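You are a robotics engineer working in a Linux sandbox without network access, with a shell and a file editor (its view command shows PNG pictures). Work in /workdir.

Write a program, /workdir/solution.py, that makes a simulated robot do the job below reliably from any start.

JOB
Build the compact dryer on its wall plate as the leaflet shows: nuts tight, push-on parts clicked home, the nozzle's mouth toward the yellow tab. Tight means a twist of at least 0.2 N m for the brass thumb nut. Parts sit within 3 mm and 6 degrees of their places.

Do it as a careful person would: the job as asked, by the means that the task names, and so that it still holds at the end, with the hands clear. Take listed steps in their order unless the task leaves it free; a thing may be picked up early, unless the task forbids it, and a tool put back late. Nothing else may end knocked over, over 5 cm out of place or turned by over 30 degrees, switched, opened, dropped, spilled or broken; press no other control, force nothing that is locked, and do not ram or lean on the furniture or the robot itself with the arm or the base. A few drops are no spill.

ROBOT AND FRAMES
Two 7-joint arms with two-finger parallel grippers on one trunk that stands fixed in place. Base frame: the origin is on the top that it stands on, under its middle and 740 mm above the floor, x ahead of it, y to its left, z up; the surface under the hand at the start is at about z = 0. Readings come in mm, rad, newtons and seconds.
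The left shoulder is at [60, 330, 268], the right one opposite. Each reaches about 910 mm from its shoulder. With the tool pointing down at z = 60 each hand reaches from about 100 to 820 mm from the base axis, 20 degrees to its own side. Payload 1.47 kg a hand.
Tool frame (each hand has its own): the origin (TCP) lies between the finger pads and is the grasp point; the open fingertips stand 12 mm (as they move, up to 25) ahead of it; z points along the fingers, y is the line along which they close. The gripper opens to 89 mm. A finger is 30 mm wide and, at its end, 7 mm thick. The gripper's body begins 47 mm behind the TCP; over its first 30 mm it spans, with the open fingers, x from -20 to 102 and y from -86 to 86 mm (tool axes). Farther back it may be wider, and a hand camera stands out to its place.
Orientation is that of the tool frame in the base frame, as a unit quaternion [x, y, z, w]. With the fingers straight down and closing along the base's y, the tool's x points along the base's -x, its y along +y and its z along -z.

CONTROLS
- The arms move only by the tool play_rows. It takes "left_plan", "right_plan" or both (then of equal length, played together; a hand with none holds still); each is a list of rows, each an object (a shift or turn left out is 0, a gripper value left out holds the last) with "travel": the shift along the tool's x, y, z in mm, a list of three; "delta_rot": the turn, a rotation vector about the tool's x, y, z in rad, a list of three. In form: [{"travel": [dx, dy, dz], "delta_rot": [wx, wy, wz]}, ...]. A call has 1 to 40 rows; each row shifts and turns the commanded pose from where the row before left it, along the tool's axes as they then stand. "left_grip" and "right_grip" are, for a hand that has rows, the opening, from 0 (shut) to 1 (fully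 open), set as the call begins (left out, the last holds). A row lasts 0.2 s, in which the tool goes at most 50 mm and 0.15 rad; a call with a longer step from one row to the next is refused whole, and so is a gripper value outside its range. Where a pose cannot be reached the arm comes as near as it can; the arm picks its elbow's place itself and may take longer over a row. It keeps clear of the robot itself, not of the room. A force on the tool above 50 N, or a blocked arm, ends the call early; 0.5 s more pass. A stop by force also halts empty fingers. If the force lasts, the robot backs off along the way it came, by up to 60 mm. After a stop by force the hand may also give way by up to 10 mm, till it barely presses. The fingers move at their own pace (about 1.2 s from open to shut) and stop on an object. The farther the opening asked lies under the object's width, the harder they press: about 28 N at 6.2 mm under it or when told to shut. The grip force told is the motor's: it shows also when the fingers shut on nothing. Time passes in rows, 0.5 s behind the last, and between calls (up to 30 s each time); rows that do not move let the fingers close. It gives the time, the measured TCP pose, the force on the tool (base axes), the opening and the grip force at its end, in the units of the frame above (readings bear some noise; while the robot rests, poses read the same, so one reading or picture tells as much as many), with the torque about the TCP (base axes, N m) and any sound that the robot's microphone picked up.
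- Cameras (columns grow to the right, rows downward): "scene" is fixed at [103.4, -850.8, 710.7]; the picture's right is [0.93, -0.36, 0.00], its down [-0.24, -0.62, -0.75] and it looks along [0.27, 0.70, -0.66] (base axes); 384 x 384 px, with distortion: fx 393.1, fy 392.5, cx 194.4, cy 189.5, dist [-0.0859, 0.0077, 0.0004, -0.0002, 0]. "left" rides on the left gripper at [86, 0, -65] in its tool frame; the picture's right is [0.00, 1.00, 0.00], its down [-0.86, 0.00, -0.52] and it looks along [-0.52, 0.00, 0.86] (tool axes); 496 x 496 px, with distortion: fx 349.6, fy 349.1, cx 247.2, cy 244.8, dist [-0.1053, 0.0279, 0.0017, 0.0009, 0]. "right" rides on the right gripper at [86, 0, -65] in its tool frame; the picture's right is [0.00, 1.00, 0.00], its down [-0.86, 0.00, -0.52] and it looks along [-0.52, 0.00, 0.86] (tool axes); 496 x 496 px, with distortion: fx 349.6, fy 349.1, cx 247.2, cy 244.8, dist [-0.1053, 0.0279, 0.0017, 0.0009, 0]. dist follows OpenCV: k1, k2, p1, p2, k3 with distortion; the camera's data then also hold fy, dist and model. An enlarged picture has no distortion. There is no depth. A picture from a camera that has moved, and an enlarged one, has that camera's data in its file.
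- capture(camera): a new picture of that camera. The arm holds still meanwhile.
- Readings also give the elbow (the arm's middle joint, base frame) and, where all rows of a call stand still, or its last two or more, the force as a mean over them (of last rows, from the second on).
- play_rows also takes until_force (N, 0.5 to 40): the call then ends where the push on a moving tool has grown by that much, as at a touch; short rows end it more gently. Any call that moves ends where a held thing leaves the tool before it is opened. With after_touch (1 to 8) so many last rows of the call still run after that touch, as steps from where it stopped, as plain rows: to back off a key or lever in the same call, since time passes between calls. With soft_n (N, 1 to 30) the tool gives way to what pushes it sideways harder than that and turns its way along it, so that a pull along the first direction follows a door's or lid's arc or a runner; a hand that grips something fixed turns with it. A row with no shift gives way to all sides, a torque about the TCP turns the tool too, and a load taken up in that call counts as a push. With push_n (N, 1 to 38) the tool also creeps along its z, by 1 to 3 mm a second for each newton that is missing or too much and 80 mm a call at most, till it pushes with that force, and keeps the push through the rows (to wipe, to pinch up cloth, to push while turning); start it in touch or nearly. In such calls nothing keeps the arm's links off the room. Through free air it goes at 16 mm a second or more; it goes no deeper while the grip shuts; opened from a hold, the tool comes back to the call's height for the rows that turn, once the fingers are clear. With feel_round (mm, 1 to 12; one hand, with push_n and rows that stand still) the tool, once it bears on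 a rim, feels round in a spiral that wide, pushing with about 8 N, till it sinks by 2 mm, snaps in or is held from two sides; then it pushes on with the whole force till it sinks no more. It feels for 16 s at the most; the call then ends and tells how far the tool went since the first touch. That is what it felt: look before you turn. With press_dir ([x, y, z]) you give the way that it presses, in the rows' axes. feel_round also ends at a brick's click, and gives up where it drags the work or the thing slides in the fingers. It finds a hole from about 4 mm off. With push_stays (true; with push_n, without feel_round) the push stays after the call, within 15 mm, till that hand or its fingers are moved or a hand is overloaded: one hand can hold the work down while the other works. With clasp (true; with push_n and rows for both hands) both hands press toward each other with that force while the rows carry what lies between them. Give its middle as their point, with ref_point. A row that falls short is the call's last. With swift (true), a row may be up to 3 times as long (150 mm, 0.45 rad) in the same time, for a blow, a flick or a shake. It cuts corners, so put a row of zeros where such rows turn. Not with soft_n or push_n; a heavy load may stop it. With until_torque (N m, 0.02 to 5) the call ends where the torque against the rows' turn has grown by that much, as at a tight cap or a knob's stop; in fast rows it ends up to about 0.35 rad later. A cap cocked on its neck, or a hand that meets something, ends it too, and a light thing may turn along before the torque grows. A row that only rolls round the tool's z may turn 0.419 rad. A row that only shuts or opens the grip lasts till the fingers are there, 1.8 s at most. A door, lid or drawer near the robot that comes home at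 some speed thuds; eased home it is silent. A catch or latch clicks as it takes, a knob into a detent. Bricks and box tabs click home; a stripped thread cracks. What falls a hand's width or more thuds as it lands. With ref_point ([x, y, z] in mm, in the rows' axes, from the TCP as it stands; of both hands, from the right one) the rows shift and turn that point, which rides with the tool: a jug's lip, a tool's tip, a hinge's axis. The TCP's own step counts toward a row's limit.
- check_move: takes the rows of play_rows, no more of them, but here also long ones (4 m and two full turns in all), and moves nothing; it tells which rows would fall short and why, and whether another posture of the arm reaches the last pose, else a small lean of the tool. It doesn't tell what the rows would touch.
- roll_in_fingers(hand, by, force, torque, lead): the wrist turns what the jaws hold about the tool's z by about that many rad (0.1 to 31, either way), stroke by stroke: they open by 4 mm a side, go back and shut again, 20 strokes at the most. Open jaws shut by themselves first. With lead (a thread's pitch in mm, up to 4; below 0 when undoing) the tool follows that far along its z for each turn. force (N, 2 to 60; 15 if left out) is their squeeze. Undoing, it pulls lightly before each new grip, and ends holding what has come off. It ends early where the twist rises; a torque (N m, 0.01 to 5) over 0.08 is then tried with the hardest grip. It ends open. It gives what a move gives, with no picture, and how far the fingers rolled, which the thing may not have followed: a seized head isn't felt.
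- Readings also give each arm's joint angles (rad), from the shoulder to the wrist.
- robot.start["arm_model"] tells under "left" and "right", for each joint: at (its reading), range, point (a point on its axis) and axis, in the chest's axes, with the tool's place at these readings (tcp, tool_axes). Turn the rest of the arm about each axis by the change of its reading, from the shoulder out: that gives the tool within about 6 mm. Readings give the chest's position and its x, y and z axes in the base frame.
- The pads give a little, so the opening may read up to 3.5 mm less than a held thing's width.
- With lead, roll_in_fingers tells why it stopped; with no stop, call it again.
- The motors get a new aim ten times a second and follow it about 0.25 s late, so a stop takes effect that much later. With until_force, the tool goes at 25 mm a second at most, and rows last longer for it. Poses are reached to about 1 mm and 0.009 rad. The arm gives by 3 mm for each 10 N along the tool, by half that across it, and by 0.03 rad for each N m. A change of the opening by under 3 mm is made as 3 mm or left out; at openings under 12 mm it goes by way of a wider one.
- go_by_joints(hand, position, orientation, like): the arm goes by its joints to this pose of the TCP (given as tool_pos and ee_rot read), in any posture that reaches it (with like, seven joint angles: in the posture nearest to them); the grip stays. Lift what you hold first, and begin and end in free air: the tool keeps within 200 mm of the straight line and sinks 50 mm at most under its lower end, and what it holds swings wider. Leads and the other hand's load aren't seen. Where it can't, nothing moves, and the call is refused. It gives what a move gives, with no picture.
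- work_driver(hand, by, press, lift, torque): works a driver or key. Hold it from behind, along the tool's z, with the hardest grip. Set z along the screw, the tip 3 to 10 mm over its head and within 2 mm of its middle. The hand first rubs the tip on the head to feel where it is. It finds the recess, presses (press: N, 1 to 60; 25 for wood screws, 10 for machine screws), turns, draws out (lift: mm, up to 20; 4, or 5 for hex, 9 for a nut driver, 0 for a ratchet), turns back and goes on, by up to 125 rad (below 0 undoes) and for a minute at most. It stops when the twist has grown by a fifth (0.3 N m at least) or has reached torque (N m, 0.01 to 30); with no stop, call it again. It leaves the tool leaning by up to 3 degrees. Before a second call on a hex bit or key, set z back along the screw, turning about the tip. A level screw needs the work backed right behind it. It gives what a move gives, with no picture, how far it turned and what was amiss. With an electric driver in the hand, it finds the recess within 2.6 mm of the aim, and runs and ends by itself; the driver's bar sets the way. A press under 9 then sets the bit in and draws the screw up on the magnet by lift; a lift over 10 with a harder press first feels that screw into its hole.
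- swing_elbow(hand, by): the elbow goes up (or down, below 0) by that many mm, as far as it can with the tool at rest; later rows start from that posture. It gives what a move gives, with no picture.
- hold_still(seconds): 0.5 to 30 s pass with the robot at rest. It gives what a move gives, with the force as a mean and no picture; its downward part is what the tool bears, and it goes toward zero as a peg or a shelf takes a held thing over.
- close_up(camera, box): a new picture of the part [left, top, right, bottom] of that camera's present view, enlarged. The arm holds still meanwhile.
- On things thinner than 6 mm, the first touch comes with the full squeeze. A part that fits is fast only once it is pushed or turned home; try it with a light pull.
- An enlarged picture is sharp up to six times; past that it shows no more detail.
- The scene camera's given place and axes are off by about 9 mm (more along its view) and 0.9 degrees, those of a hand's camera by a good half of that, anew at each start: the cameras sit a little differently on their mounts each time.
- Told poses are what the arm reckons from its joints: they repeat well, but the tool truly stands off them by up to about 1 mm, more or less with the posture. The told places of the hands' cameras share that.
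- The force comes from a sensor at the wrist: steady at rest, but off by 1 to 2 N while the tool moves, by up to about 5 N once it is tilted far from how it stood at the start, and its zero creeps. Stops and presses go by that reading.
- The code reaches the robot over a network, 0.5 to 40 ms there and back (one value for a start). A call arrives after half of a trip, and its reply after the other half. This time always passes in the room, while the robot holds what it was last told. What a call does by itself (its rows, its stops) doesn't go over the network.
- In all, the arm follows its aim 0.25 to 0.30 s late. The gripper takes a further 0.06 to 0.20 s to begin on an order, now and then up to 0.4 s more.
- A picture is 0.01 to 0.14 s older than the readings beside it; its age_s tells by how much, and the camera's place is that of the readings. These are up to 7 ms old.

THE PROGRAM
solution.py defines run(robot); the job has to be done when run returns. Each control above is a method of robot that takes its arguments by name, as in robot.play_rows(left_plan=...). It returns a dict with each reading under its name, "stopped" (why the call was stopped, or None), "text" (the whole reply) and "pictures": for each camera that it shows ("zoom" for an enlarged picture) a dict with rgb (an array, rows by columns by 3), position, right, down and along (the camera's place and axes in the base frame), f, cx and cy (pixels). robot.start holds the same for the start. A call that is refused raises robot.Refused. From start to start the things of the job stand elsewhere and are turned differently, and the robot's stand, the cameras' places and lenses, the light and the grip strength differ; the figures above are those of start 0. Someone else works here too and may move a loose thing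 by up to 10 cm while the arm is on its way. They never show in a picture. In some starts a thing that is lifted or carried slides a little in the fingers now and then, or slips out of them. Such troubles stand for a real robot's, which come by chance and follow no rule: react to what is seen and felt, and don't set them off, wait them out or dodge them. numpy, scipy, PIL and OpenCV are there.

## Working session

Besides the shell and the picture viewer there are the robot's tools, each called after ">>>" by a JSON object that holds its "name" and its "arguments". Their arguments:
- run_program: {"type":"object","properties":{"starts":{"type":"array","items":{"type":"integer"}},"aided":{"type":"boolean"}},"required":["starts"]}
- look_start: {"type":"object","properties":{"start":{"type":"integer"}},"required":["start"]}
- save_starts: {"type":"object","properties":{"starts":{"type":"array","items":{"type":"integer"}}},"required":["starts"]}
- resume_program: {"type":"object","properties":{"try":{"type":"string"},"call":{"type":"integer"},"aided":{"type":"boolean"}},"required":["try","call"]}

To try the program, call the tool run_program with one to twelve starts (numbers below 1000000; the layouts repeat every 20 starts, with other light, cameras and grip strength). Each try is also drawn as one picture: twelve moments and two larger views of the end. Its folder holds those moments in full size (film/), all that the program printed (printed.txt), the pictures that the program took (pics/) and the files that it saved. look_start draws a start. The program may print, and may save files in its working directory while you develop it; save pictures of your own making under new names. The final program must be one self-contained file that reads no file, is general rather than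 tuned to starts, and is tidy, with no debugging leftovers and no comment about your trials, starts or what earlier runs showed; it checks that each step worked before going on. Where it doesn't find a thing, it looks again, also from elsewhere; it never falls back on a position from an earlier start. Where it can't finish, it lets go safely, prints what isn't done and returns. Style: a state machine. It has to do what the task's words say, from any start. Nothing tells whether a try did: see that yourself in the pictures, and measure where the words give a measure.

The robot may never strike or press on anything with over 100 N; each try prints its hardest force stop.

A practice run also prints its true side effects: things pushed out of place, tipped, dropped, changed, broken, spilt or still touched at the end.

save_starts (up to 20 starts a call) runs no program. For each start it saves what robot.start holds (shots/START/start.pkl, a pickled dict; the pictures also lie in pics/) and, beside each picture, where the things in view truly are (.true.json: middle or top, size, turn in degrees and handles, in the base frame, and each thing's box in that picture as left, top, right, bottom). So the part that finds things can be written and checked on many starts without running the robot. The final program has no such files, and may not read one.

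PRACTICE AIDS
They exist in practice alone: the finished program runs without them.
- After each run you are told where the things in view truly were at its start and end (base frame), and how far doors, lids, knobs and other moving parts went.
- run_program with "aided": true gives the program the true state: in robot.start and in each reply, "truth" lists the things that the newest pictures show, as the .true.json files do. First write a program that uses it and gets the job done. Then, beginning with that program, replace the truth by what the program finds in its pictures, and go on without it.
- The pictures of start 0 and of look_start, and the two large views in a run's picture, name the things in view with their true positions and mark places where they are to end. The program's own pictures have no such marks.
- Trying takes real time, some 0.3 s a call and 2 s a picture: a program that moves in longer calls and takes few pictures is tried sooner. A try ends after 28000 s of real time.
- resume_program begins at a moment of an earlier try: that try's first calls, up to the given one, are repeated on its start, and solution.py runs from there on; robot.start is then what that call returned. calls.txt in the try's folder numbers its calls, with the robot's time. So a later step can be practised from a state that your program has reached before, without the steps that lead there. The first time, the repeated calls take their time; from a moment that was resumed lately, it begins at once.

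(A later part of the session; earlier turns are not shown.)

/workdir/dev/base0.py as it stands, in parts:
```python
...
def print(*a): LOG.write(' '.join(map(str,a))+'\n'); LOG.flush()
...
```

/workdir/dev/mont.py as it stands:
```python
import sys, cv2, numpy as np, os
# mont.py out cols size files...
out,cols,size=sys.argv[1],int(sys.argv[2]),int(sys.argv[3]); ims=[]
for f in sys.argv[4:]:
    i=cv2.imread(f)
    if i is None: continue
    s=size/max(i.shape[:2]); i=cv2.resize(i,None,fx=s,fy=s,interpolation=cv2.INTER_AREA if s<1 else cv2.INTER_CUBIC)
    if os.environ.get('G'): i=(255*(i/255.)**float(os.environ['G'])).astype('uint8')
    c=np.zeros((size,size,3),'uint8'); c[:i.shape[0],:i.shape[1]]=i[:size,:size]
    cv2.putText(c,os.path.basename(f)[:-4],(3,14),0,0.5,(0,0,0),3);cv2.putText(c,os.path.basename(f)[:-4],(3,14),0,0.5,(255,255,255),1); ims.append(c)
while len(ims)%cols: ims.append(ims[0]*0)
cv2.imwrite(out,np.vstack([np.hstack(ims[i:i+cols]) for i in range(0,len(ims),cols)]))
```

View /workdir/runs/048_start169/film.png

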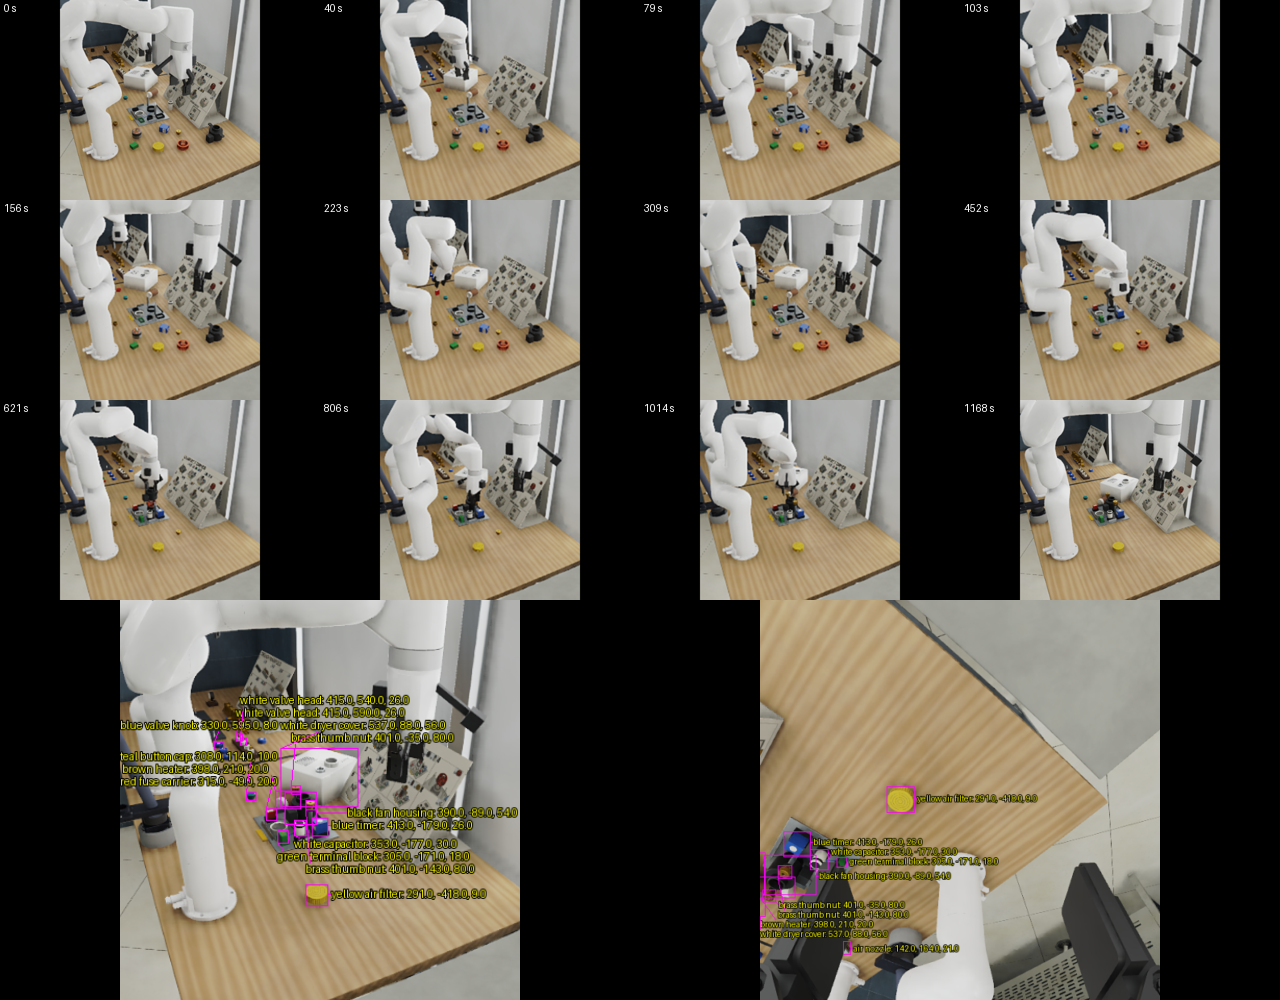

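View /workdir/runs/048_start173/film.png

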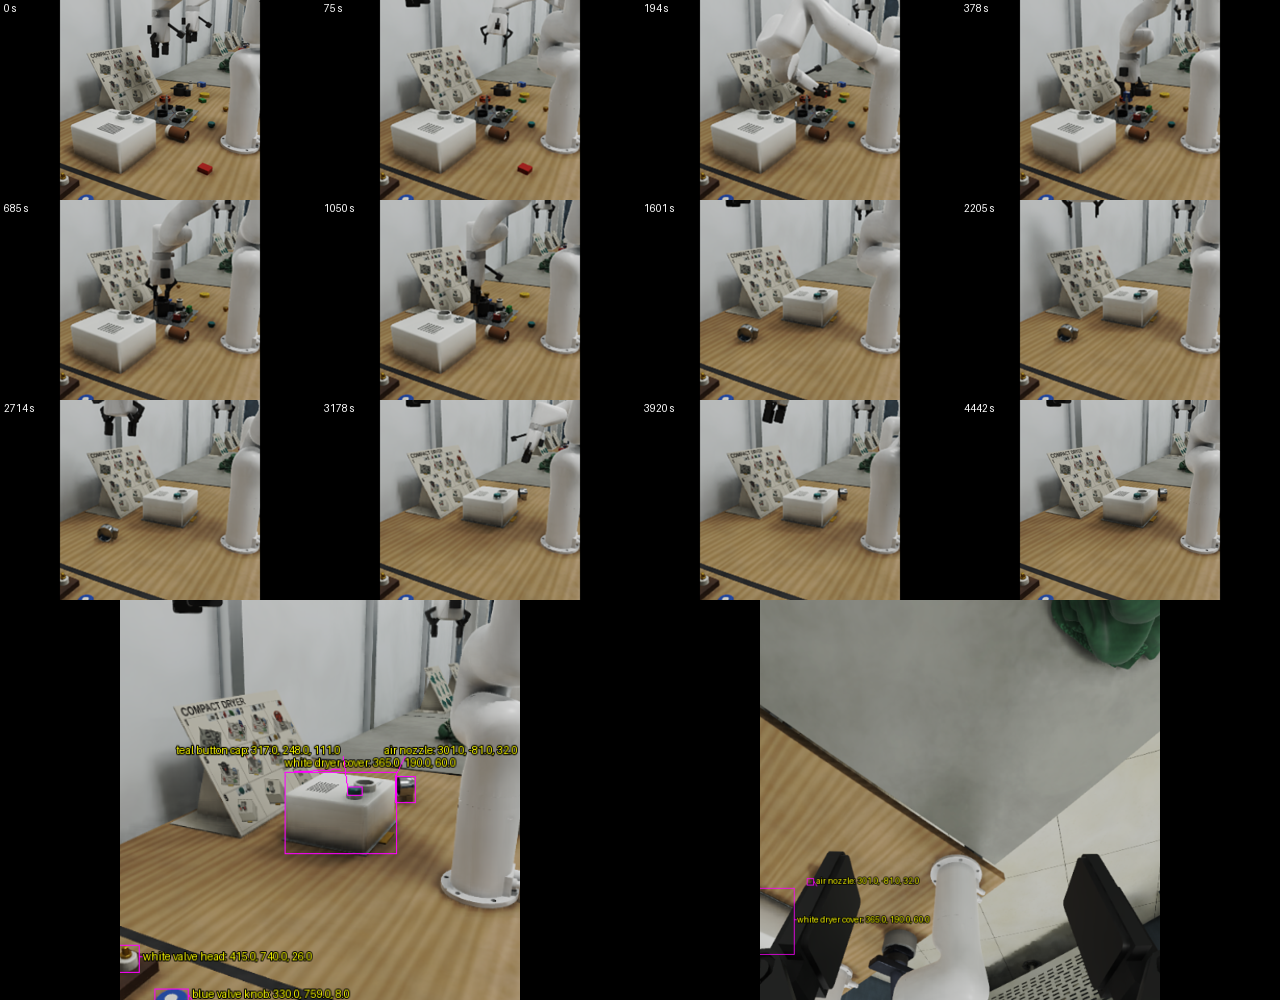

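```bash
cd /workdir && grep -v "#DEV" src/f_parts.py
```

```text
# ---------------------------------------------------------------------------
# The parts in the leaflet's order, and the ways of holding them
# ---------------------------------------------------------------------------

ROUND = 15
FINGER_HALF_WIDTH = 15.0
# Degrees of belief that a part is where a picture seems to show it.
DOUBTFUL, PLAUSIBLE, CERTAIN = 0.5, 0.68, 0.83
# How far a fit may shift along, and turn about, each axis (mm and rad).
IN_HAND = np.array([3, 0.3, 0.15, 0.002, 0.01, 0.03])
SLIPPED = np.array([4, 0.5, 4, 0.01, 0.2, 0.1])
NEARBY = np.array([2, 2, 1, 0.001, 0.001, 0.02])
ASKEW = np.array([2, 2, 1.5, 0.04, 0.04, 0.04])
SEATED = np.array([0.7, 0.7, 2, 0.01, 0.01, 0.03])
# Headings along which the fingers may close, the part's width there, and the height and x of the fingertips' middle.
Hold = collections.namedtuple("Hold", "ways width height x", defaults=[0])


class Thing:
    """Something on the table, with its pose as last seen (None while that is unknown)."""

    def __init__(self, name, shape):
        self.name, self.shape = name, shape
        self.pose, self.last_seen = None, None
        corners = shape.corners()
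        self.centre, self.size = (corners.min(0) + corners.max(0)) / 2, np.ptp(corners, axis=0).max()

    def middle(self):
        return place(self.pose, self.centre)


class Assembly(Thing):
    """The wall plate with all that is fitted on it."""

    def take_in(self, part):
        if part.hides_plate:
            board, self.shape = self.shape.solids[:2], Shape()
            self.shape.solids = board
        self.shape.include(part.shape, part.seat)


class Part(Thing):
    """A part of the dryer.

    looks:  its colours (the first one tells it apart), the width of the widest disc that fits in its outline, and
            the share of its edges that a picture usually shows
    period: the turn about its own axis after which it looks the same
    holds:  how the fingers may hold it for putting it in its place; spare_holds only serve to move it about
    seat:   what it goes on, its place on that, and how far above that place it first meets anything
    click:  for a push-on part, the height of the face that takes the push
    thread: for a nut, how far it has to run down its stud
    shiny:  it mirrors the table when seen from the side, so that its colours needn't show
    """

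    def __init__(self, name, shape, looks, period, holds, seat, click=None, thread=0.0, shiny=False, spare_holds=()):
        super().__init__(name, shape)
        (self.colours, self.girth, self.clarity), self.period = looks, period
        self.holds, self.spare_holds = [Hold(*hold) for hold in holds], [Hold(*hold) for hold in spare_holds]
        base, spot, self.entry = seat
        self.seat = shift(*spot) if base is None else base.seat @ shift(*spot)
        self.skin, self.fine_skin = skin(shape, 6.0), skin(shape, 2.5)
        hull = ConvexHull(shape.corners())
        self.levers, self.facets = self.fine_skin.mean(0) - hull.points[hull.vertices], -hull.equations[:, :3]
        self.falls = {}
        self.click, self.thread, self.shiny, self.hides_plate = click, thread, shiny, self.girth > 150
        tilts = [(np.eye(4), period)] + [(turn(X, 90), 360), (turn(Y, 90), 360)][:{ROUND: 1, 180: 2, 360: 0}[period]]
        tilts += [] if self.hides_plate else [(turn(X, 180), period)]
        self.rests = [(self.resting(tilt), 5 if turns == ROUND else turns) for tilt, turns in tilts]
        self.fitted, self.fast, self.surety = False, False, 1.0

    def resting(self, tilt):
        corners = place(tilt, self.shape.corners())
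        return shift(*-(corners.min(0) + corners.max(0))[:2] / 2, -corners[:, 2].min()) @ tilt

    def settled(self, up):
        """The direction in the part that points up once it has come to rest, if this one does as it is let go."""
        round_about = spin(Z * np.radians(heading(up) - ROUND / 2 if self.period == ROUND else 0))
        up = up @ round_about
        key = tuple(up.round(2))
        if key not in self.falls:
            for _ in range(120):
                lever = self.levers[(self.levers @ up).argmax()]
                up = unit(up - 0.03 * unit(lever - (lever @ up) * up))
            self.falls[key] = self.facets[(self.facets @ up).argmax()]
        return round_about @ self.falls[key]

    def nearest_rest(self, pose):
        """The pose in which it comes to rest on the table from this one."""
        rest = self.resting(tipping(pose[:3, :3] @ self.settled(pose[2, :3]), Z) @ frame(axes=pose[:3, :3]))
        return shift(*place(pose - rest, self.centre) * (1, 1, 0)) @ rest

    def at_rest(self, pose):
        distance, angle = gap(pose, self.nearest_rest(pose))
        return distance < 3 and angle < 4

    def nearest_alike(self, pose, other):
        """Of the poses in which the part looks as it does in the first, the one nearest to the other."""
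        if self.period == ROUND:
            return pose @ turn(Z, heading((invert(pose) @ other)[:3, 0]))
        return min((pose @ turn(Z, yaw) for yaw in range(0, 360, self.period)), key=lambda alike: gap(alike, other)[1])

    def squared_up(self, seen, planned, width):
        """Its pose in the tool's frame once the pads have shut on it, from that pose as seen before and as planned."""
        on_round = self.period == 360 and not any(len(hold.ways) == 1 and hold.width == width for hold in self.holds)
        slack = [Y, planned[:3, 2]] if on_round else [Y]
        turned = sum(axis * (axis @ rotvec_of(seen @ invert(planned))) for axis in slack)
        pinch = place(invert(planned), 15 * Z)
        held = frame(axes=spin(turned)) @ planned
        return shift(*place(seen, pinch) * (1, 0, 1) - place(held, pinch)) @ held

    def belief(self, view, pose, agreed):
        """How well the picture bears out that the part is at this pose, its edges agreeing that well; 1 is usual."""
        tinted = colour_agreement(view, coloured(colour_map(view), self.colours), self.shape, pose)
        tinted = max(tinted, 0.7 * self.shiny)
        return agreed / self.clarity + 0.3 * (tinted - 0.7)

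    def in_fingers(self, view, tool, held):
        """Its pose in the fingers of a tool, from a picture and that pose as last known, and its edges' agreement."""
        shape, start, axes = self.shape, tool @ held, tool[:3, :3]
        firm, agreed = fit(shape, [view], start, IN_HAND, (3, 2, 1.2, 0.8, 0.6), axes)
        pads, rolls = tool @ shift(z=12), range(-10, 11, 2) if self.period == 360 else [0]
        slides = [pads @ shift(z=z) @ turn(Y, tilt) @ turn(Z, roll) @ invert(pads) @ start
                  for z in range(-4, 17, 2) for tilt in range(-21, 22, 3) for roll in rolls]
        guesses = [start] + [slide for _, slide in best_first(scan(shape, view, slides, 0.8, 7))[:16]]
        loose, better = max((fit(shape, [view], guess, SLIPPED, (3, 2, 1.2, 0.8, 0.6), axes) for guess in guesses),
                            key=lambda entry: evidence(shape, [view], entry[0]))
        distance, angle = gap(firm, loose)
        if better > agreed + 0.08 and (distance > 2 or angle > 2):
            return invert(tool) @ loose, better
        return invert(tool) @ firm, agreed

    @staticmethod
    def top_grips(holds):
        """The tool's poses in the part's frame for these holds, each with the width between the pads."""
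        return [(shift(x, 0, height + fingertip(width)) @ turn(Z, way + side) @ DOWN, width)
                for ways, width, height, x in holds for way in ways for side in (0, 180)]

    def pinches(self, up):
        """Lines along which the fingers can close on the part while up (in its axes) points up.

        Each comes with the directions in the part that may point up once it is put down.
        """
        level = X if self.period == 180 or abs(up[2]) > 0.999 else unit(np.cross(Z, up))
        for way in range(0, 360, 90 if self.period == 180 else 15):
            across = spin(Z * np.radians(way)) @ level
            yield across, [Z, np.cross(Z, across), np.cross(across, Z), -Z]
        if self.period < 360:
            for across in (Z, -Z):
                yield across, [X, Y, -X, -Y] if self.period == 180 else [np.cross(level, Z)]

    def grip(self, across, along, ups, aside, short):
        """A grip across the part and its width there, or None unless the pads would bear on it right opposite.

        It is as deep as the table allows with each of ups (in the part's axes) pointing up, or so much short of that.
        """
        axes = np.array([np.cross(across, along), across, along]).T
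        tip = self.centre * Z + 10 * along + aside * axes[:, 0]
        for up in ups:
            lowest = tip @ up - FINGER_HALF_WIDTH * abs(axes[:, 0] @ up) - (self.skin @ up).min()
            tip = tip + max(0.0, 3.0 - lowest) * unit(up - (up @ across) * across)
        tip = tip - short * along
        local = (self.fine_skin - tip) @ axes
        in_line = local[np.abs(local[:, 0]) < FINGER_HALF_WIDTH]
        padded = in_line[in_line[:, 2] < -2]
        if len(padded) < 20 or local[:, 2].min() < -62:
            return None
        low, high = padded[:, 1].min(), padded[:, 1].max()
        if not np.ptp(in_line[:, 1]) - 0.5 < high - low < FULL_OPENING - 10:
            return None
        touched = [padded[np.abs(padded[:, 1] - side) < 0.6, ::2] for side in (low, high)]
        if np.linalg.norm(touched[0][:, None] - touched[1], axis=2).min() > 3:
            return None
        return frame(tip, axes) @ shift(0, (low + high) / 2, -fingertip(high - low)), high - low


def dryer_parts():
    """The parts in the order in which they are fitted."""
    along_x, along_y, every_way = (90,), (0,), range(0, 180, 15)
    fuse = Part("fuse carrier", fuse_shape(), (["red"], 26, 0.9), 180,
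                [(along_x, 26, 15), (along_y, 14, 15)], (None, (-50, 62, PLATE_TOP), 12), click=32)
    terminal = Part("terminal block", terminal_shape(), (["green"], 28, 0.85), 180,
                    [(along_x, 16, 13), (along_y, 32, 13)], (None, (-60, -60, PLATE_TOP), 10), click=28)
    timer = Part("timer", timer_shape(), (["blue"], 36, 0.82), 180,
                 [(along_x, 36, 22), (along_y, 28, 22)], (None, (48, -68, PLATE_TOP), 12), click=42)
    motor = Part("motor", motor_shape(), (["pale", "dark", "brown"], 46, 0.78), ROUND,
                 [(every_way, 46, 19.5)], (None, (36, 22, PLATE_TOP), 16))
    capacitor = Part("capacitor", capacitor_shape(), (["pale", "dark"], 27, 0.82), ROUND,
                     [(every_way, 27, 30)], (None, (-12, -66, PLATE_TOP), 18))
    fan = Part("fan", fan_shape(), (["orange", "red", "brown"], 56, 0.72), ROUND,
               [(every_way, 56, 4)], (motor, (0, 0, 38), 15), click=15.6)
    housing = Part("fan housing", housing_shape(), (["dark", "pale"], 68, 0.7), 360,
                   [(every_way, 41, 48), ((45, 55, 65), 69, 22)], (None, (36, 22, POST_TOP - 42.4), 40))
    nuts = [Part("thumb nut", nut_shape(), (["yellow"], 25, 0.85), ROUND,
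                 [(every_way, 24.8, 8)], (None, (*stud, POST_TOP + 3.5), 12), thread=6.2) for stud in STUDS]
    heater = Part("heater", heater_shape(), (["brown", "pale", "dark"], 40, 0.75), ROUND,
                  [(every_way, 40, 55)], (None, (-48, 0, PLATE_TOP), 14), click=78)
    air_filter = Part("air filter", filter_shape(), (["yellow"], 53, 0.72), ROUND,
                      [(every_way, 53, 4)], (housing, (0, 0, 46), 15), click=18)
    cover = Part("cover", cover_shape(), (["pale"], 175, 0.68), 360, [((80, 90, 100), 46, 99, COLLAR[0])],
                 (None, (0, 0, PLATE_TOP), 88), click=COVER_TOP)
    button = Part("button cap", button_shape(), (["teal"], 28, 0.82), ROUND,
                  [(every_way, 28, 10)], (cover, (*BEZEL, 98), 8), click=18.4)
    nozzle = Part("nozzle", nozzle_shape(), (["pale", "dark"], 46, 0.58), 360,
                  [(along_x, 64.3, 12, -5.1)], (cover, (*COLLAR, COVER_TOP), 16), click=42, shiny=True,
                  spare_holds=[(range(-30, 31, 10), 54, 12)])
    return [fuse, terminal, timer, motor, capacitor, fan, housing, *nuts, heater, air_filter, cover, button, nozzle]
```

```bash
cd /workdir && ls runs/048_start169/film; python3 - <<'E'
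import json,glob,os,numpy as np
for run,lo,hi in (('048_start169',430,600),):
    for f in sorted(glob.glob(f'/workdir/runs/{run}/pics/*_[lr]*.json'),key=lambda f:int(os.path.basename(f).split('_')[0])):
        n=int(os.path.basename(f).split('_')[0]); d=json.load(open(f))
        if n<130 or lo<n<hi: print(os.path.basename(f)[:-5],np.round(d['position']),end='; ')
print()
T=np.array([301,-81,30.]); out=[]
for f in sorted(glob.glob('/workdir/runs/048_start173/pics/*.json'),key=lambda f:int(os.path.basename(f).split('_')[0])):
    n=int(os.path.basename(f).split('_')[0]); d=json.load(open(f))
    if n>1750:
        v=T-d['position']; z=v@d['along']; u=d['cx']+d['f']*(v@d['right'])/z; w=d['cy']+d['f']*(v@d['down'])/z
        if z>0 and 20<u<476 and 20<w<476: out.append((os.path.basename(f)[:-5],round(u),round(w),round(d['f']*60/z)))
print(len(out),out[:60])
E
python3 dev/mont.py pics/a.png 3 420 runs/048_start169/film/0[89]* runs/048_start169/film/1* runs/048_start169/pics/498_left.png runs/048_start169/pics/534_right.png
```

```text
00_0s.png
01_40s.png
02_79s.png
03_103s.png
04_156s.png
05_223s.png
06_309s.png
07_452s.png
08_621s.png
09_806s.png
10_1014s.png
11_1168s.png
000_left [303. -45. 384.]; 000_right [ 255. -510.  410.]; 010_left [340. 164. 520.]; 019_right [ 412. -110.  521.]; 023_right [418. -69. 415.]; 074_left [340. 495. 520.]; 086_left [340. 163. 519.]; 104_right [ 339. -165.  519.]; 109_right [ 340. -495.  519.]; 118_right [198.  -1. 521.]; 125_left [500. 328. 520.]; 439_right [462. -28. 176.]; 453_right [463. -25. 222.]; 457_right [462. -25. 203.]; 464_right [463. -26. 204.]; 482_left [ 424. -225.  204.]; 485_left [ 425. -225.  185.]; 498_left [ 392. -229.  213.]; 516_right [425.  48. 203.]; 519_right [423.  48. 186.]; 534_right [488. -42. 212.]; 
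96 [('1756_left', 152, 247, 43), ('1758_zoom', 232, 206, 186), ('1769_right', 273, 434, 37), ('1770_zoom', 274, 194, 186), ('1773_right', 341, 336, 40), ('1774_zoom', 282, 225, 205), ('1805_left', 157, 35, 50), ('1807_zoom', 259, 197, 182), ('1814_right', 150, 235, 43), ('1816_zoom', 300, 246, 190), ('1820_right', 248, 251, 43), ('1821_zoom', 263, 245, 222), ('1825_zoom', 235, 245, 206), ('1829_zoom', 248, 298, 212), ('1833_zoom', 248, 260, 215), ('1840_zoom', 466, 198, 50), ('1848_zoom', 326, 405, 39), ('1869_right', 219, 191, 45), ('1870_zoom', 274, 253, 260), ('1893_left', 378, 346, 40), ('1903_left', 300, 170, 45), ('1904_zoom', 215, 234, 232), ('1914_right', 23, 165, 46), ('1917_right', 118, 287, 41), ('1918_zoom', 283, 250, 226), ('1954_left', 448, 278, 42), ('1955_zoom', 261, 233, 159), ('1964_right', 313, 173, 45), ('1965_zoom', 229, 257, 224), ('1968_right', 249, 251, 43), ('1969_zoom', 268, 253, 210), ('1973_zoom', 247, 241, 206), ('1977_zoom', 247, 284, 215), ('1981_zoom', 257, 274, 213), ('1989_zoom', 466, 198, 50), ('1997_zoom', 327, 402, 39), ('2018_right', 187, 222, 44), ('2019_zoom', 283, 257, 189), ('2028_left', 428, 244, 43), ('2029_zoom', 189, 231, 208), ('2042_left', 231, 154, 46), ('2044_zoom', 230, 233, 184), ('2048_left', 442, 438, 36), ('2055_right', 44, 316, 41), ('2058_right', 177, 352, 39), ('2092_left', 439, 136, 47), ('2093_zoom', 210, 271, 180), ('2101_right', 244, 147, 46), ('2104_right', 250, 249, 43), ('2112_zoom', 467, 198, 51), ('2120_zoom', 326, 404, 39), ('2140_zoom', 256, 251, 47), ('2145_zoom', 275, 260, 51), ('2149_zoom', 238, 261, 50), ('2153_zoom', 262, 275, 203), ('2157_zoom', 285, 272, 212), ('2161_zoom', 228, 289, 207), ('2165_right', 106, 451, 36), ('2168_right', 184, 265, 42), ('2169_zoom', 286, 243, 229)]
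```

View /workdir/pics/a.png

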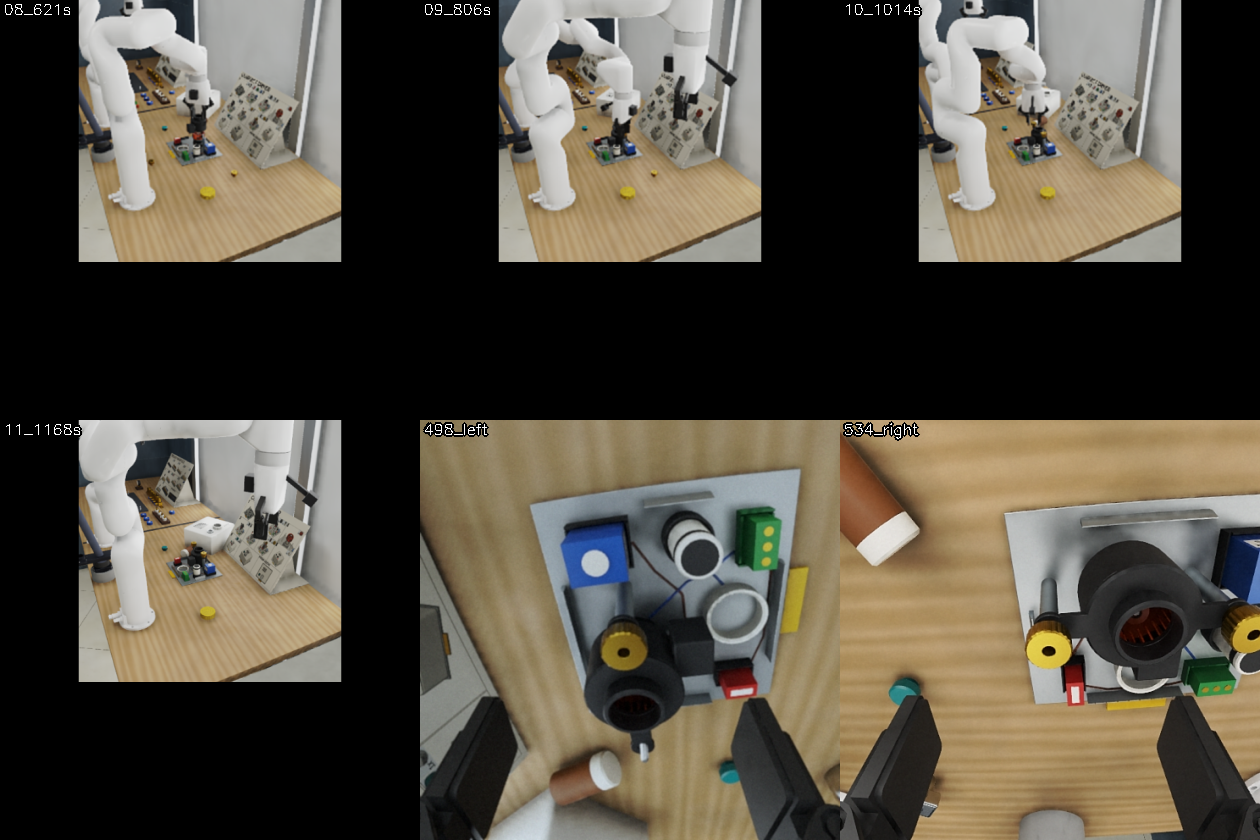

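```bash
cd /workdir && grep -v "#DEV" src/d_search.py
```

```text
# ---------------------------------------------------------------------------
# Finding things: by their colours first, then by their edges
# ---------------------------------------------------------------------------

# Each colour as log(red / green) and log(blue / green), counted from the table's wood.
HUES = {"wood": (0.03, 0.0), "pale": (-0.19, 0.38), "brown": (0.3, -0.06), "orange": (0.72, -0.18), "red": (1.0, 0.28),
        "yellow": (0.0, -0.72), "green": (-1.0, -0.28), "teal": (-1.0, 0.4), "blue": (-0.7, 0.95)}
COLOURS = [*HUES, "dark"]


def best_first(entries):
    """The entries, each a tuple that starts with a score, in falling order of that."""
    return sorted(entries, key=lambda entry: -entry[0])


def wood_colour(view):
    """The mean colour of the table's wood as this camera sees it."""
    rgb = cv2.blur(view.rgb, (5, 5)).reshape(-1, 3).astype(float)
    return np.median(rgb[(rgb[:, 0] > 1.05 * rgb[:, 1]) & (rgb[:, 1] > 1.15 * rgb[:, 2]) & (rgb[:, 1] > 40)], axis=0)


@functools.lru_cache(maxsize=4)
def colour_map(view):
    """For each pixel, the index of its colour in COLOURS."""
    light = np.log((cv2.GaussianBlur(view.rgb.astype(np.float32), (0, 0), 0.8) + 2) / np.float32(view.wood + 2))
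    hue = light[..., ::2] - light[..., 1:2]
    labels = np.argmin([np.square(hue - np.float32(mark)).sum(2) for mark in HUES.values()], axis=0)
    brightest = light.max(2)
    labels[(brightest < -1.4) | (labels == COLOURS.index("pale")) & (brightest < -0.5)] = COLOURS.index("dark")
    return labels


def coloured(labels, colours):
    return np.isin(labels, [COLOURS.index(colour) for colour in colours])


def silhouette(view, things, margin=0):
    """The pixels that the things cover, and so many more round them."""
    mask = np.zeros(view.size[::-1], np.uint8)
    for shape, pose in things:
        for solid in shape.solids:
            local = place(invert(view.pose) @ pose, solid.corners)
            if local[:, 2].max() > 5:
                local[:, 2] = local[:, 2].clip(5)
                outline = cv2.convexHull(view.pixels(local).clip(-9000, 9000).round().astype(np.int32))
                cv2.fillConvexPoly(mask, outline, 1)
    return cv2.distanceTransform(1 - mask, cv2.DIST_L2, 3) <= margin


class Spot:
    """A patch of a picture that isn't bare table: its middle, the widest disc (mm) that fits in, and its colours."""

    def __init__(self, view, labels, unknown, core, depth):
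        rows, columns = np.nonzero(core)
        self.pixel = np.array([columns.mean(), rows.mean()])
        self.girth = 2 * depth * place(invert(view.pose), view.on_level(self.pixel, 20))[2] / view.focal
        away = cv2.distanceTransform(np.uint8(~core), cv2.DIST_L2, 3) / depth
        self.patch, around = away < 0.8, (away > 1.3) & (away < 1.8)
        self.stands_alone = unknown[around].sum() < 0.3 * around.sum()
        self.shares = np.bincount(labels[self.patch], minlength=len(COLOURS)) / self.patch.sum()

    def share(self, colours):
        return sum(self.shares[COLOURS.index(colour)] for colour in colours)


def spots(view, labels, known):
    """The patches that neither the table nor the known things account for, widest first."""
    mask = cv2.morphologyEx(np.uint8(labels > 0), cv2.MORPH_CLOSE, np.ones((3, 3)))
    holes = ndimage.label(mask == 0)[0]
    mask[np.bincount(holes.ravel())[holes] < 400] = 1
    mask[silhouette(view, [*known, *view.blockers], 5) | (view.rgb.max(2) == 0)] = 0
    found, unknown = [], mask.copy()
    while len(found) < 60:
        depth = cv2.distanceTransform(np.pad(mask, 1), cv2.DIST_L2, 5)[1:-1, 1:-1]
        if depth.max() < 4:
            break
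        cores = ndimage.label(depth > 0.8 * depth.max())[0]
        found.append(Spot(view, labels, unknown, cores == cores.flat[depth.argmax()], depth.max()))
        mask[cv2.dilate(np.uint8(found[-1].patch), np.ones((5, 5))) > 0] = 0
    return found


def colour_agreement(view, tint, shape, pose):
    """The share of a thing's outline that the mask tint fills, less half that share of its surroundings."""
    sighted = ~silhouette(view, view.blockers[:1], 3)
    thing, per_mm = (shape, pose), view.focal / np.linalg.norm(view.eye - pose[:3, 3])
    inside = silhouette(view, [thing]) & sighted
    around = silhouette(view, [thing], 7 * per_mm) & ~silhouette(view, [thing, *view.blockers], 2 * per_mm)
    return tint[inside].sum() / max(inside.sum(), 60) - 0.5 * tint[around].sum() / max(around.sum(), 1)


def edge_layer(along):
    """Which of eight directions lies across each of these directions of the picture."""
    return (np.arctan2(-along[:, 0], along[:, 1]) * 8 / np.pi).round().astype(int) % 8


@functools.lru_cache(maxsize=6)
def score_maps(view, step):
    """The picture shrunk by step: for each of eight directions, what an edge point across it scores.

    If the view has a tint (a mask of the colours looked for), the edges of known things count for nothing, and two
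    more maps tell what a point within the outline and a point just outside it score.
    """
    size = np.ceil(view.size / step).astype(int)
    grid = np.dstack(np.meshgrid(np.arange(size[0]), np.arange(size[1]))) * step
    down, right = np.gradient(sample(view.tone(step), grid), axis=(0, 1))
    slopes = np.array([np.linalg.norm(right * np.cos(angle) + down * np.sin(angle), axis=2)
                       for angle in np.arange(8) * np.pi / 8])
    maps = np.tanh((2 * (slopes - 0.7 * np.roll(slopes, 4, axis=0)) - Match.FAINT).clip(0) / Match.CLEAR) - 0.3
    if view.tint is None:
        return maps
    known = np.zeros(maps.shape, bool)
    for shape, pose in view.blockers[1:]:
        match = Match(view, shape, pose, 1.0)
        columns, rows = (match.targets / step).round().astype(int).clip(0, size - 1).T
        known[edge_layer(match.normals[:, ::-1] * (-1, 1)), rows, columns] = True
    maps[ndimage.maximum_filter(known, 3, mode="wrap") & (maps > 0)] = 0
    tint = sample(cv2.blur(np.float32(view.tint), (int(step + 0.5),) * 2), grid)
    return np.concatenate([maps, [1.5 * (tint - 1), -0.7 * tint]])


def outline_samples(pixels, margin):
    """Pixels well inside the outline of the given ones, and as many just outside it."""
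    rays = circle(1, 0)[:, :2]
    middle = (pixels.min(0) + pixels.max(0)) / 2
    rim = pixels[((pixels - middle) @ rays.T).argmax(0)]
    rim = (rim + np.roll(rim, 2, axis=0)) / 2
    return (np.vstack([middle + share * (rim - middle) for share in (0.4, 0.85)]),
            np.vstack([rim + widths * margin * np.roll(rays, 1, axis=0) for widths in (1, 2)]))


def scan(shape, view, poses, grain, spread):
    """Slide each pose over the table, in steps of grain up to spread; returns (score, best pose) for each."""
    step = max(1.0, round(8 * grain * view.focal / np.linalg.norm(view.eye - poses[0][:3, 3])) / 8)
    reach = int(spread / grain) + 1
    maps = np.pad(score_maps(view, step), ((0, 0), (reach + 1, reach + 1), (reach + 1, reach + 1)))
    windows = np.lib.stride_tricks.sliding_window_view(maps, (2 * reach + 1,) * 2, axis=(1, 2))
    results = []
    for pose in poses:
        eye = place(invert(pose), view.eye)
        points, tangents = shape.edges(eye)
        some = slice(None, None, len(points) // 260 + 1)
        shown = ~shape.hides(points[some], eye)
        world = place(pose, points[some][shown])
        pixels = view.project(world)
        layer = edge_layer(view.project(world + 0.1 * tangents[some][shown] @ pose[:3, :3].T) - pixels)
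        if view.tint is not None:
            inner, outer = outline_samples(pixels, 3 * step)
            pixels, layer = np.vstack([pixels, inner, outer]), np.r_[layer, [8] * len(inner), [9] * len(outer)]
        inside = view.contains(pixels)
        columns, rows = (pixels[inside] / step).round().astype(int).T + 1
        score = windows[layer[inside], rows, columns].sum(0)
        best = np.array(np.unravel_index(score.argmax(), score.shape))[::-1]
        middle = world.mean(0)
        moved = view.on_level(view.project(middle) + (best - reach) * step, middle[2]) - middle
        results.append((score.max(), shift(*moved) @ pose))
    return results


def track(shape, views, pose, spread=5.0, doubt=ON_TABLE):
    """Find again a thing that has shifted by up to spread from this pose. Returns its pose and its agreement."""
    pose = scan(shape, views[0], [pose], 0.8, spread)[0][1]
    return fit(shape, views, pose, doubt, (2.5, 1.6, 1.2, 0.8))


def settle(shape, views, found, doubt):
    """Improve on a fit (a pose and its agreement) that may have caught on the wrong ones of close edges."""
    for step in circle(1.3, 0, count=6):
        other = fit(shape, views, shift(*step) @ found[0], doubt, (1.1, 0.9, 0.8))
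        found = max(found, other, key=lambda entry: entry[1])
    return found


def locate(shape, views, rests, middle, spread=None, tries=5):
    """The resting pose near the middle (a point on the table) that the pictures bear out best, and how well.

    rests lists the ways in which the thing can rest, each with the turn after which it looks the same again.
    """
    grain = max(0.7, np.ptp(shape.corners(), axis=0).max() / 56)
    poses = [shift(*middle) @ turn(Z, yaw) @ rest for rest, period in rests for yaw in range(0, period, 5)]
    chosen = []
    for _, pose in best_first(scan(shape, views[0], poses, grain, spread or 18 * grain)):
        if len(chosen) < tries and all(gap(pose, other)[1] > 14 for other in chosen):
            chosen.append(pose)
    fits = [track(shape, views, fit(shape, views, pose, reaches=grain * np.array([2.5, 1.8, 1.2]))[0], 2 * grain)
            for pose in chosen]
    return max(fits, key=lambda entry: evidence(shape, views, entry[0]))


def all_turns(period):
    """A fair spread of the ways in which a thing can be turned, if it looks the same after period about its axis."""
    spins = period // 16 or 1
    count = min(2500 // spins, 800)
    return [turn(Z, 137.5 * index) @ turn(Y, np.degrees(np.arccos(1 - (2 * index + 1) / count))) @ turn(Z, yaw)
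            for index in range(count) for yaw in np.arange(spins) * period / spins]


def sunk(points, things):
    """Which of the points lie within the table or one of the things."""
    inside = points[:, 2] < -1.5
    for shape, pose in things:
        local = place(invert(pose), points)
        for solid in shape.solids:
            inside |= solid.encloses(local, 1.5)
    return inside


def locate_anyhow(part, views, middles, spread):
    """The likeliest pose of a part, turned any way and within spread of one of the middles, and its merit.

    The first picture gives the line of sight and the turn, the others how far along that line it is.
    """
    shape, centre, things = part.shape, part.centre, views[0].blockers[1:]
    eye, grain, guesses = views[0].eye, max(1.2, part.size / 40), []
    for middle in middles:
        poses = [shift(*middle) @ axes @ shift(*-centre) for axes in all_turns(part.period)]
        for score, pose in best_first(scan(shape, views[0], poses, grain, spread))[:150]:
            there = place(pose, centre)
            guesses.append((score, shift(*there) @ tipping(middle - eye, there - eye) @ shift(*-there) @ pose))
    chosen, ranked = [], []
    most, most_at_one_place = (50, 25) if spread > 50 else (140, 140)
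    for score, pose in best_first(guesses):
        near = [other for _, other in chosen if np.linalg.norm(place(pose - other, centre)) < 12]
        if len(chosen) < most and len(near) < most_at_one_place and all(gap(pose, other)[1] > 10 for other in near):
            chosen.append((score, pose))
    for score, pose in chosen:
        poses = [shift(*depth * unit(place(pose, centre) - eye)) @ pose for depth in np.arange(-36, 37, 2 * grain)]
        scores = sum(np.array([entry[0] for entry in scan(shape, view, poses, grain, grain / 2)]) for view in views[1:])
        samples = part.skin[::len(part.skin) // 25 + 1]
        buried = sunk(np.vstack([place(at, samples) for at in poses]), things).reshape(len(poses), -1).mean(1)
        scores -= 200 * buried
        ranked.append((score + scores.max(), poses[scores.argmax()]))

    def refined(guess, reaches):
        pose, agreed = fit(shape, views, guess, ANYHOW, grain * np.array(reaches))
        tinted = np.mean([colour_agreement(view, view.tint, shape, pose) for view in views])
        return agreed + 0.3 * tinted - 2 * sunk(place(pose, part.skin), things).mean(), pose

    rated = best_first(refined(guess, (3, 2.2, 1.6, 1.1, 0.8, 0.6)) for _, guess in best_first(ranked)[:most // 3])
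    rated += [refined(shift(z=rise) @ pose, (1.6, 1.1, 0.8, 0.6)) for _, pose in rated[:3] for rise in (-5, -2.5, 2.5)]
    return best_first(rated)[0][::-1]


def evidence(shape, views, pose):
    """The edge points borne out, less a price for each that should show."""
    return sum((Match(view, shape, pose, 0.8).support() - 0.4).sum() for view in views)


def calibrate(shape, views, pose):
    """Find how a hand's camera sits on its mount from views of one fixed thing that lies near this pose.

    Returns the thing's pose and the camera's offset from its told place; the views are corrected.
    """
    doubt = np.r_[ON_TABLE, 4, 4, 7, 0.012, 0.012, 0.012, np.tile([0.3] * 3 + [0.001] * 3, len(views))]
    values = np.zeros(len(doubt))

    def arrange(v):
        mount = nudge(np.eye(4), v[6:12])
        for view, wobble in zip(views, v[12:].reshape(-1, 6)):
            view.pose = nudge(view.told @ mount, wobble)
        return nudge(pose, v[:6]), mount

    def misses(v):
        placed = arrange(v)[0]
        return np.concatenate([match.misses(placed) for match in matches])

    matches = []
    for view in views:
        guesses = [shift(*depth * view.pose[:3, 2]) @ pose @ turn(Z, yaw)
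                   for depth in range(-24, 25, 4) for yaw in (-1, 0, 1)]
        ranked = best_first(scan(shape, view, guesses, 1.0, 28))
        fits = [fit(shape, [view], guess, ANYHOW, (2.5, 2, 1.5, 1.2, 0.8)) for _, guess in ranked[:3]]
        matches.append(Match(view, shape, max(fits, key=lambda entry: entry[1])[0], 1.0))
    for span in (100, 20, 6):
        for match in matches:
            match.span = span
        values = solve(misses, matches, values, doubt, rounds=2)
    for reach in (1.5, 1.0, 0.8):
        matches = [Match(view, shape, arrange(values)[0], reach) for view in views]
        values = solve(misses, matches, values, doubt, rounds=2)
    return arrange(values)
```

```bash
cd /workdir && P=runs/048_start173/pics; python3 dev/mont.py pics/a.png 4 300 $P/1820_right.png $P/1821_zoom.png $P/1825_zoom.png $P/1829_zoom.png $P/1833_zoom.png $P/1973_zoom.png $P/1977_zoom.png $P/1981_zoom.png; cat dev/t_hunt.py | head -40; python3 - <<'E'
import json,glob,os,numpy as np
T=np.array([400,470,30.]); out=[]
for f in sorted(glob.glob('/workdir/runs/048_start173/pics/*zoom.json'),key=lambda f:int(os.path.basename(f).split('_')[0])):
    n=int(os.path.basename(f).split('_')[0]); d=json.load(open(f))
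    if n>780:
        p=np.array(d['position']); R=np.array([d['right'],d['down'],d['along']]); ray=np.array([(248-d['cx'])/d['f'],(248-d['cy'])/d['f'],1])@R
        t=p+ray*(30-p[2])/ray[2]
        if p[2]<360 and d['f']>700: out.append(f"{n}:{t[0]:.0f},{t[1]:.0f}")
print(' '.join(out))
E
```

```text
exec(open('/workdir/dev/data.py').read())
import time
VERB=os.environ.get('V')
def log(*a):
    if VERB: print(*[np.round(x,2) if isinstance(x,(np.ndarray,float)) else x for x in a])
def show(*a): pass
class R:
    Refused=KeyError
    def __init__(s): s.start=ld('/workdir/shots/0/start.pkl')
def load_hunt(f):
    d=ld(f); job=Job(R())
    for t,(p,fitted) in zip([job.plate,job.leaflet,*job.parts],d['things']):
        t.pose=p
        if fitted: t.fitted=True; job.plate.take_in(t)
    views=[]
    for v,t in zip(d['views'],d['tints']):
        P=v['pose']; w=View(dict(rgb=cv2.imdecode(v['png'],1),f=v['focal'],cx=v['centre'][0],cy=v['centre'][1],position=P[:3,3],right=P[:3,0],down=P[:3,1],along=P[:3,2]),blockers=[(gripper(89)[0],v['tool']),*job.things()])
        w.tint=np.unpackbits(t)[:w.size.prod()].reshape(w.size[::-1]).astype(bool); views.append(w)
    part=job.parts[d['part']]
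    middles=d.get('middles') if 'middles' in d else [d['spot']+h*Z for h in np.arange(25,d['top']+part.size/2,55)]
    return job,part,views,middles,d
if __name__=='__main__':
    ims=[]
    for f in sys.argv[1:]:
        job,part,views,middles,d=load_hunt(f); t0=time.time()
        pose,merit=locate_anyhow(part,views,middles,d['spread'])
        c=place(pose,part.centre); e=min([np.linalg.norm(c-t) for t in d['true']] or [-1])
        print(f[5:],part.name,d['spread'],f'merit {merit:.2f} err {e:.1f}',c,pose[:3,2],f'{time.time()-t0:.0f}s',flush=True)
        ims+=[overlay(v,[(part.shape,pose)],1) for v in views]
    mont(ims[:12],3,400)
781:487,503 821:470,478 826:468,476 830:480,490 927:477,492 931:475,488 935:486,504 973:472,479 978:470,477 982:483,492 1079:474,500 1083:472,497 1087:483,513 1127:469,478 1132:467,476 1136:479,490 1198:146,-30 1203:156,-28 1208:137,-29 1248:476,484 1252:474,481 1256:487,496 1295:472,479 1299:469,477 1303:483,489 1441:469,478 1445:466,475 1449:479,490 1559:306,-78 1564:313,-81 1568:303,-75 1676:295,-74 1681:306,-77 1685:291,-66 1725:308,-45 1729:319,-48 1733:302,-38 1825:303,-84 1829:314,-89 1833:299,-78 1880:112,133 1885:107,142 1889:120,131 1973:300,-83 1977:310,-87 1981:295,-75 2004:506,271 2008:514,213 2153:303,-72 2157:313,-75 2161:299,-67 2263:295,-73 2268:307,-78 2272:291,-66 2309:308,-43 2313:319,-47 2317:303,-37
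```

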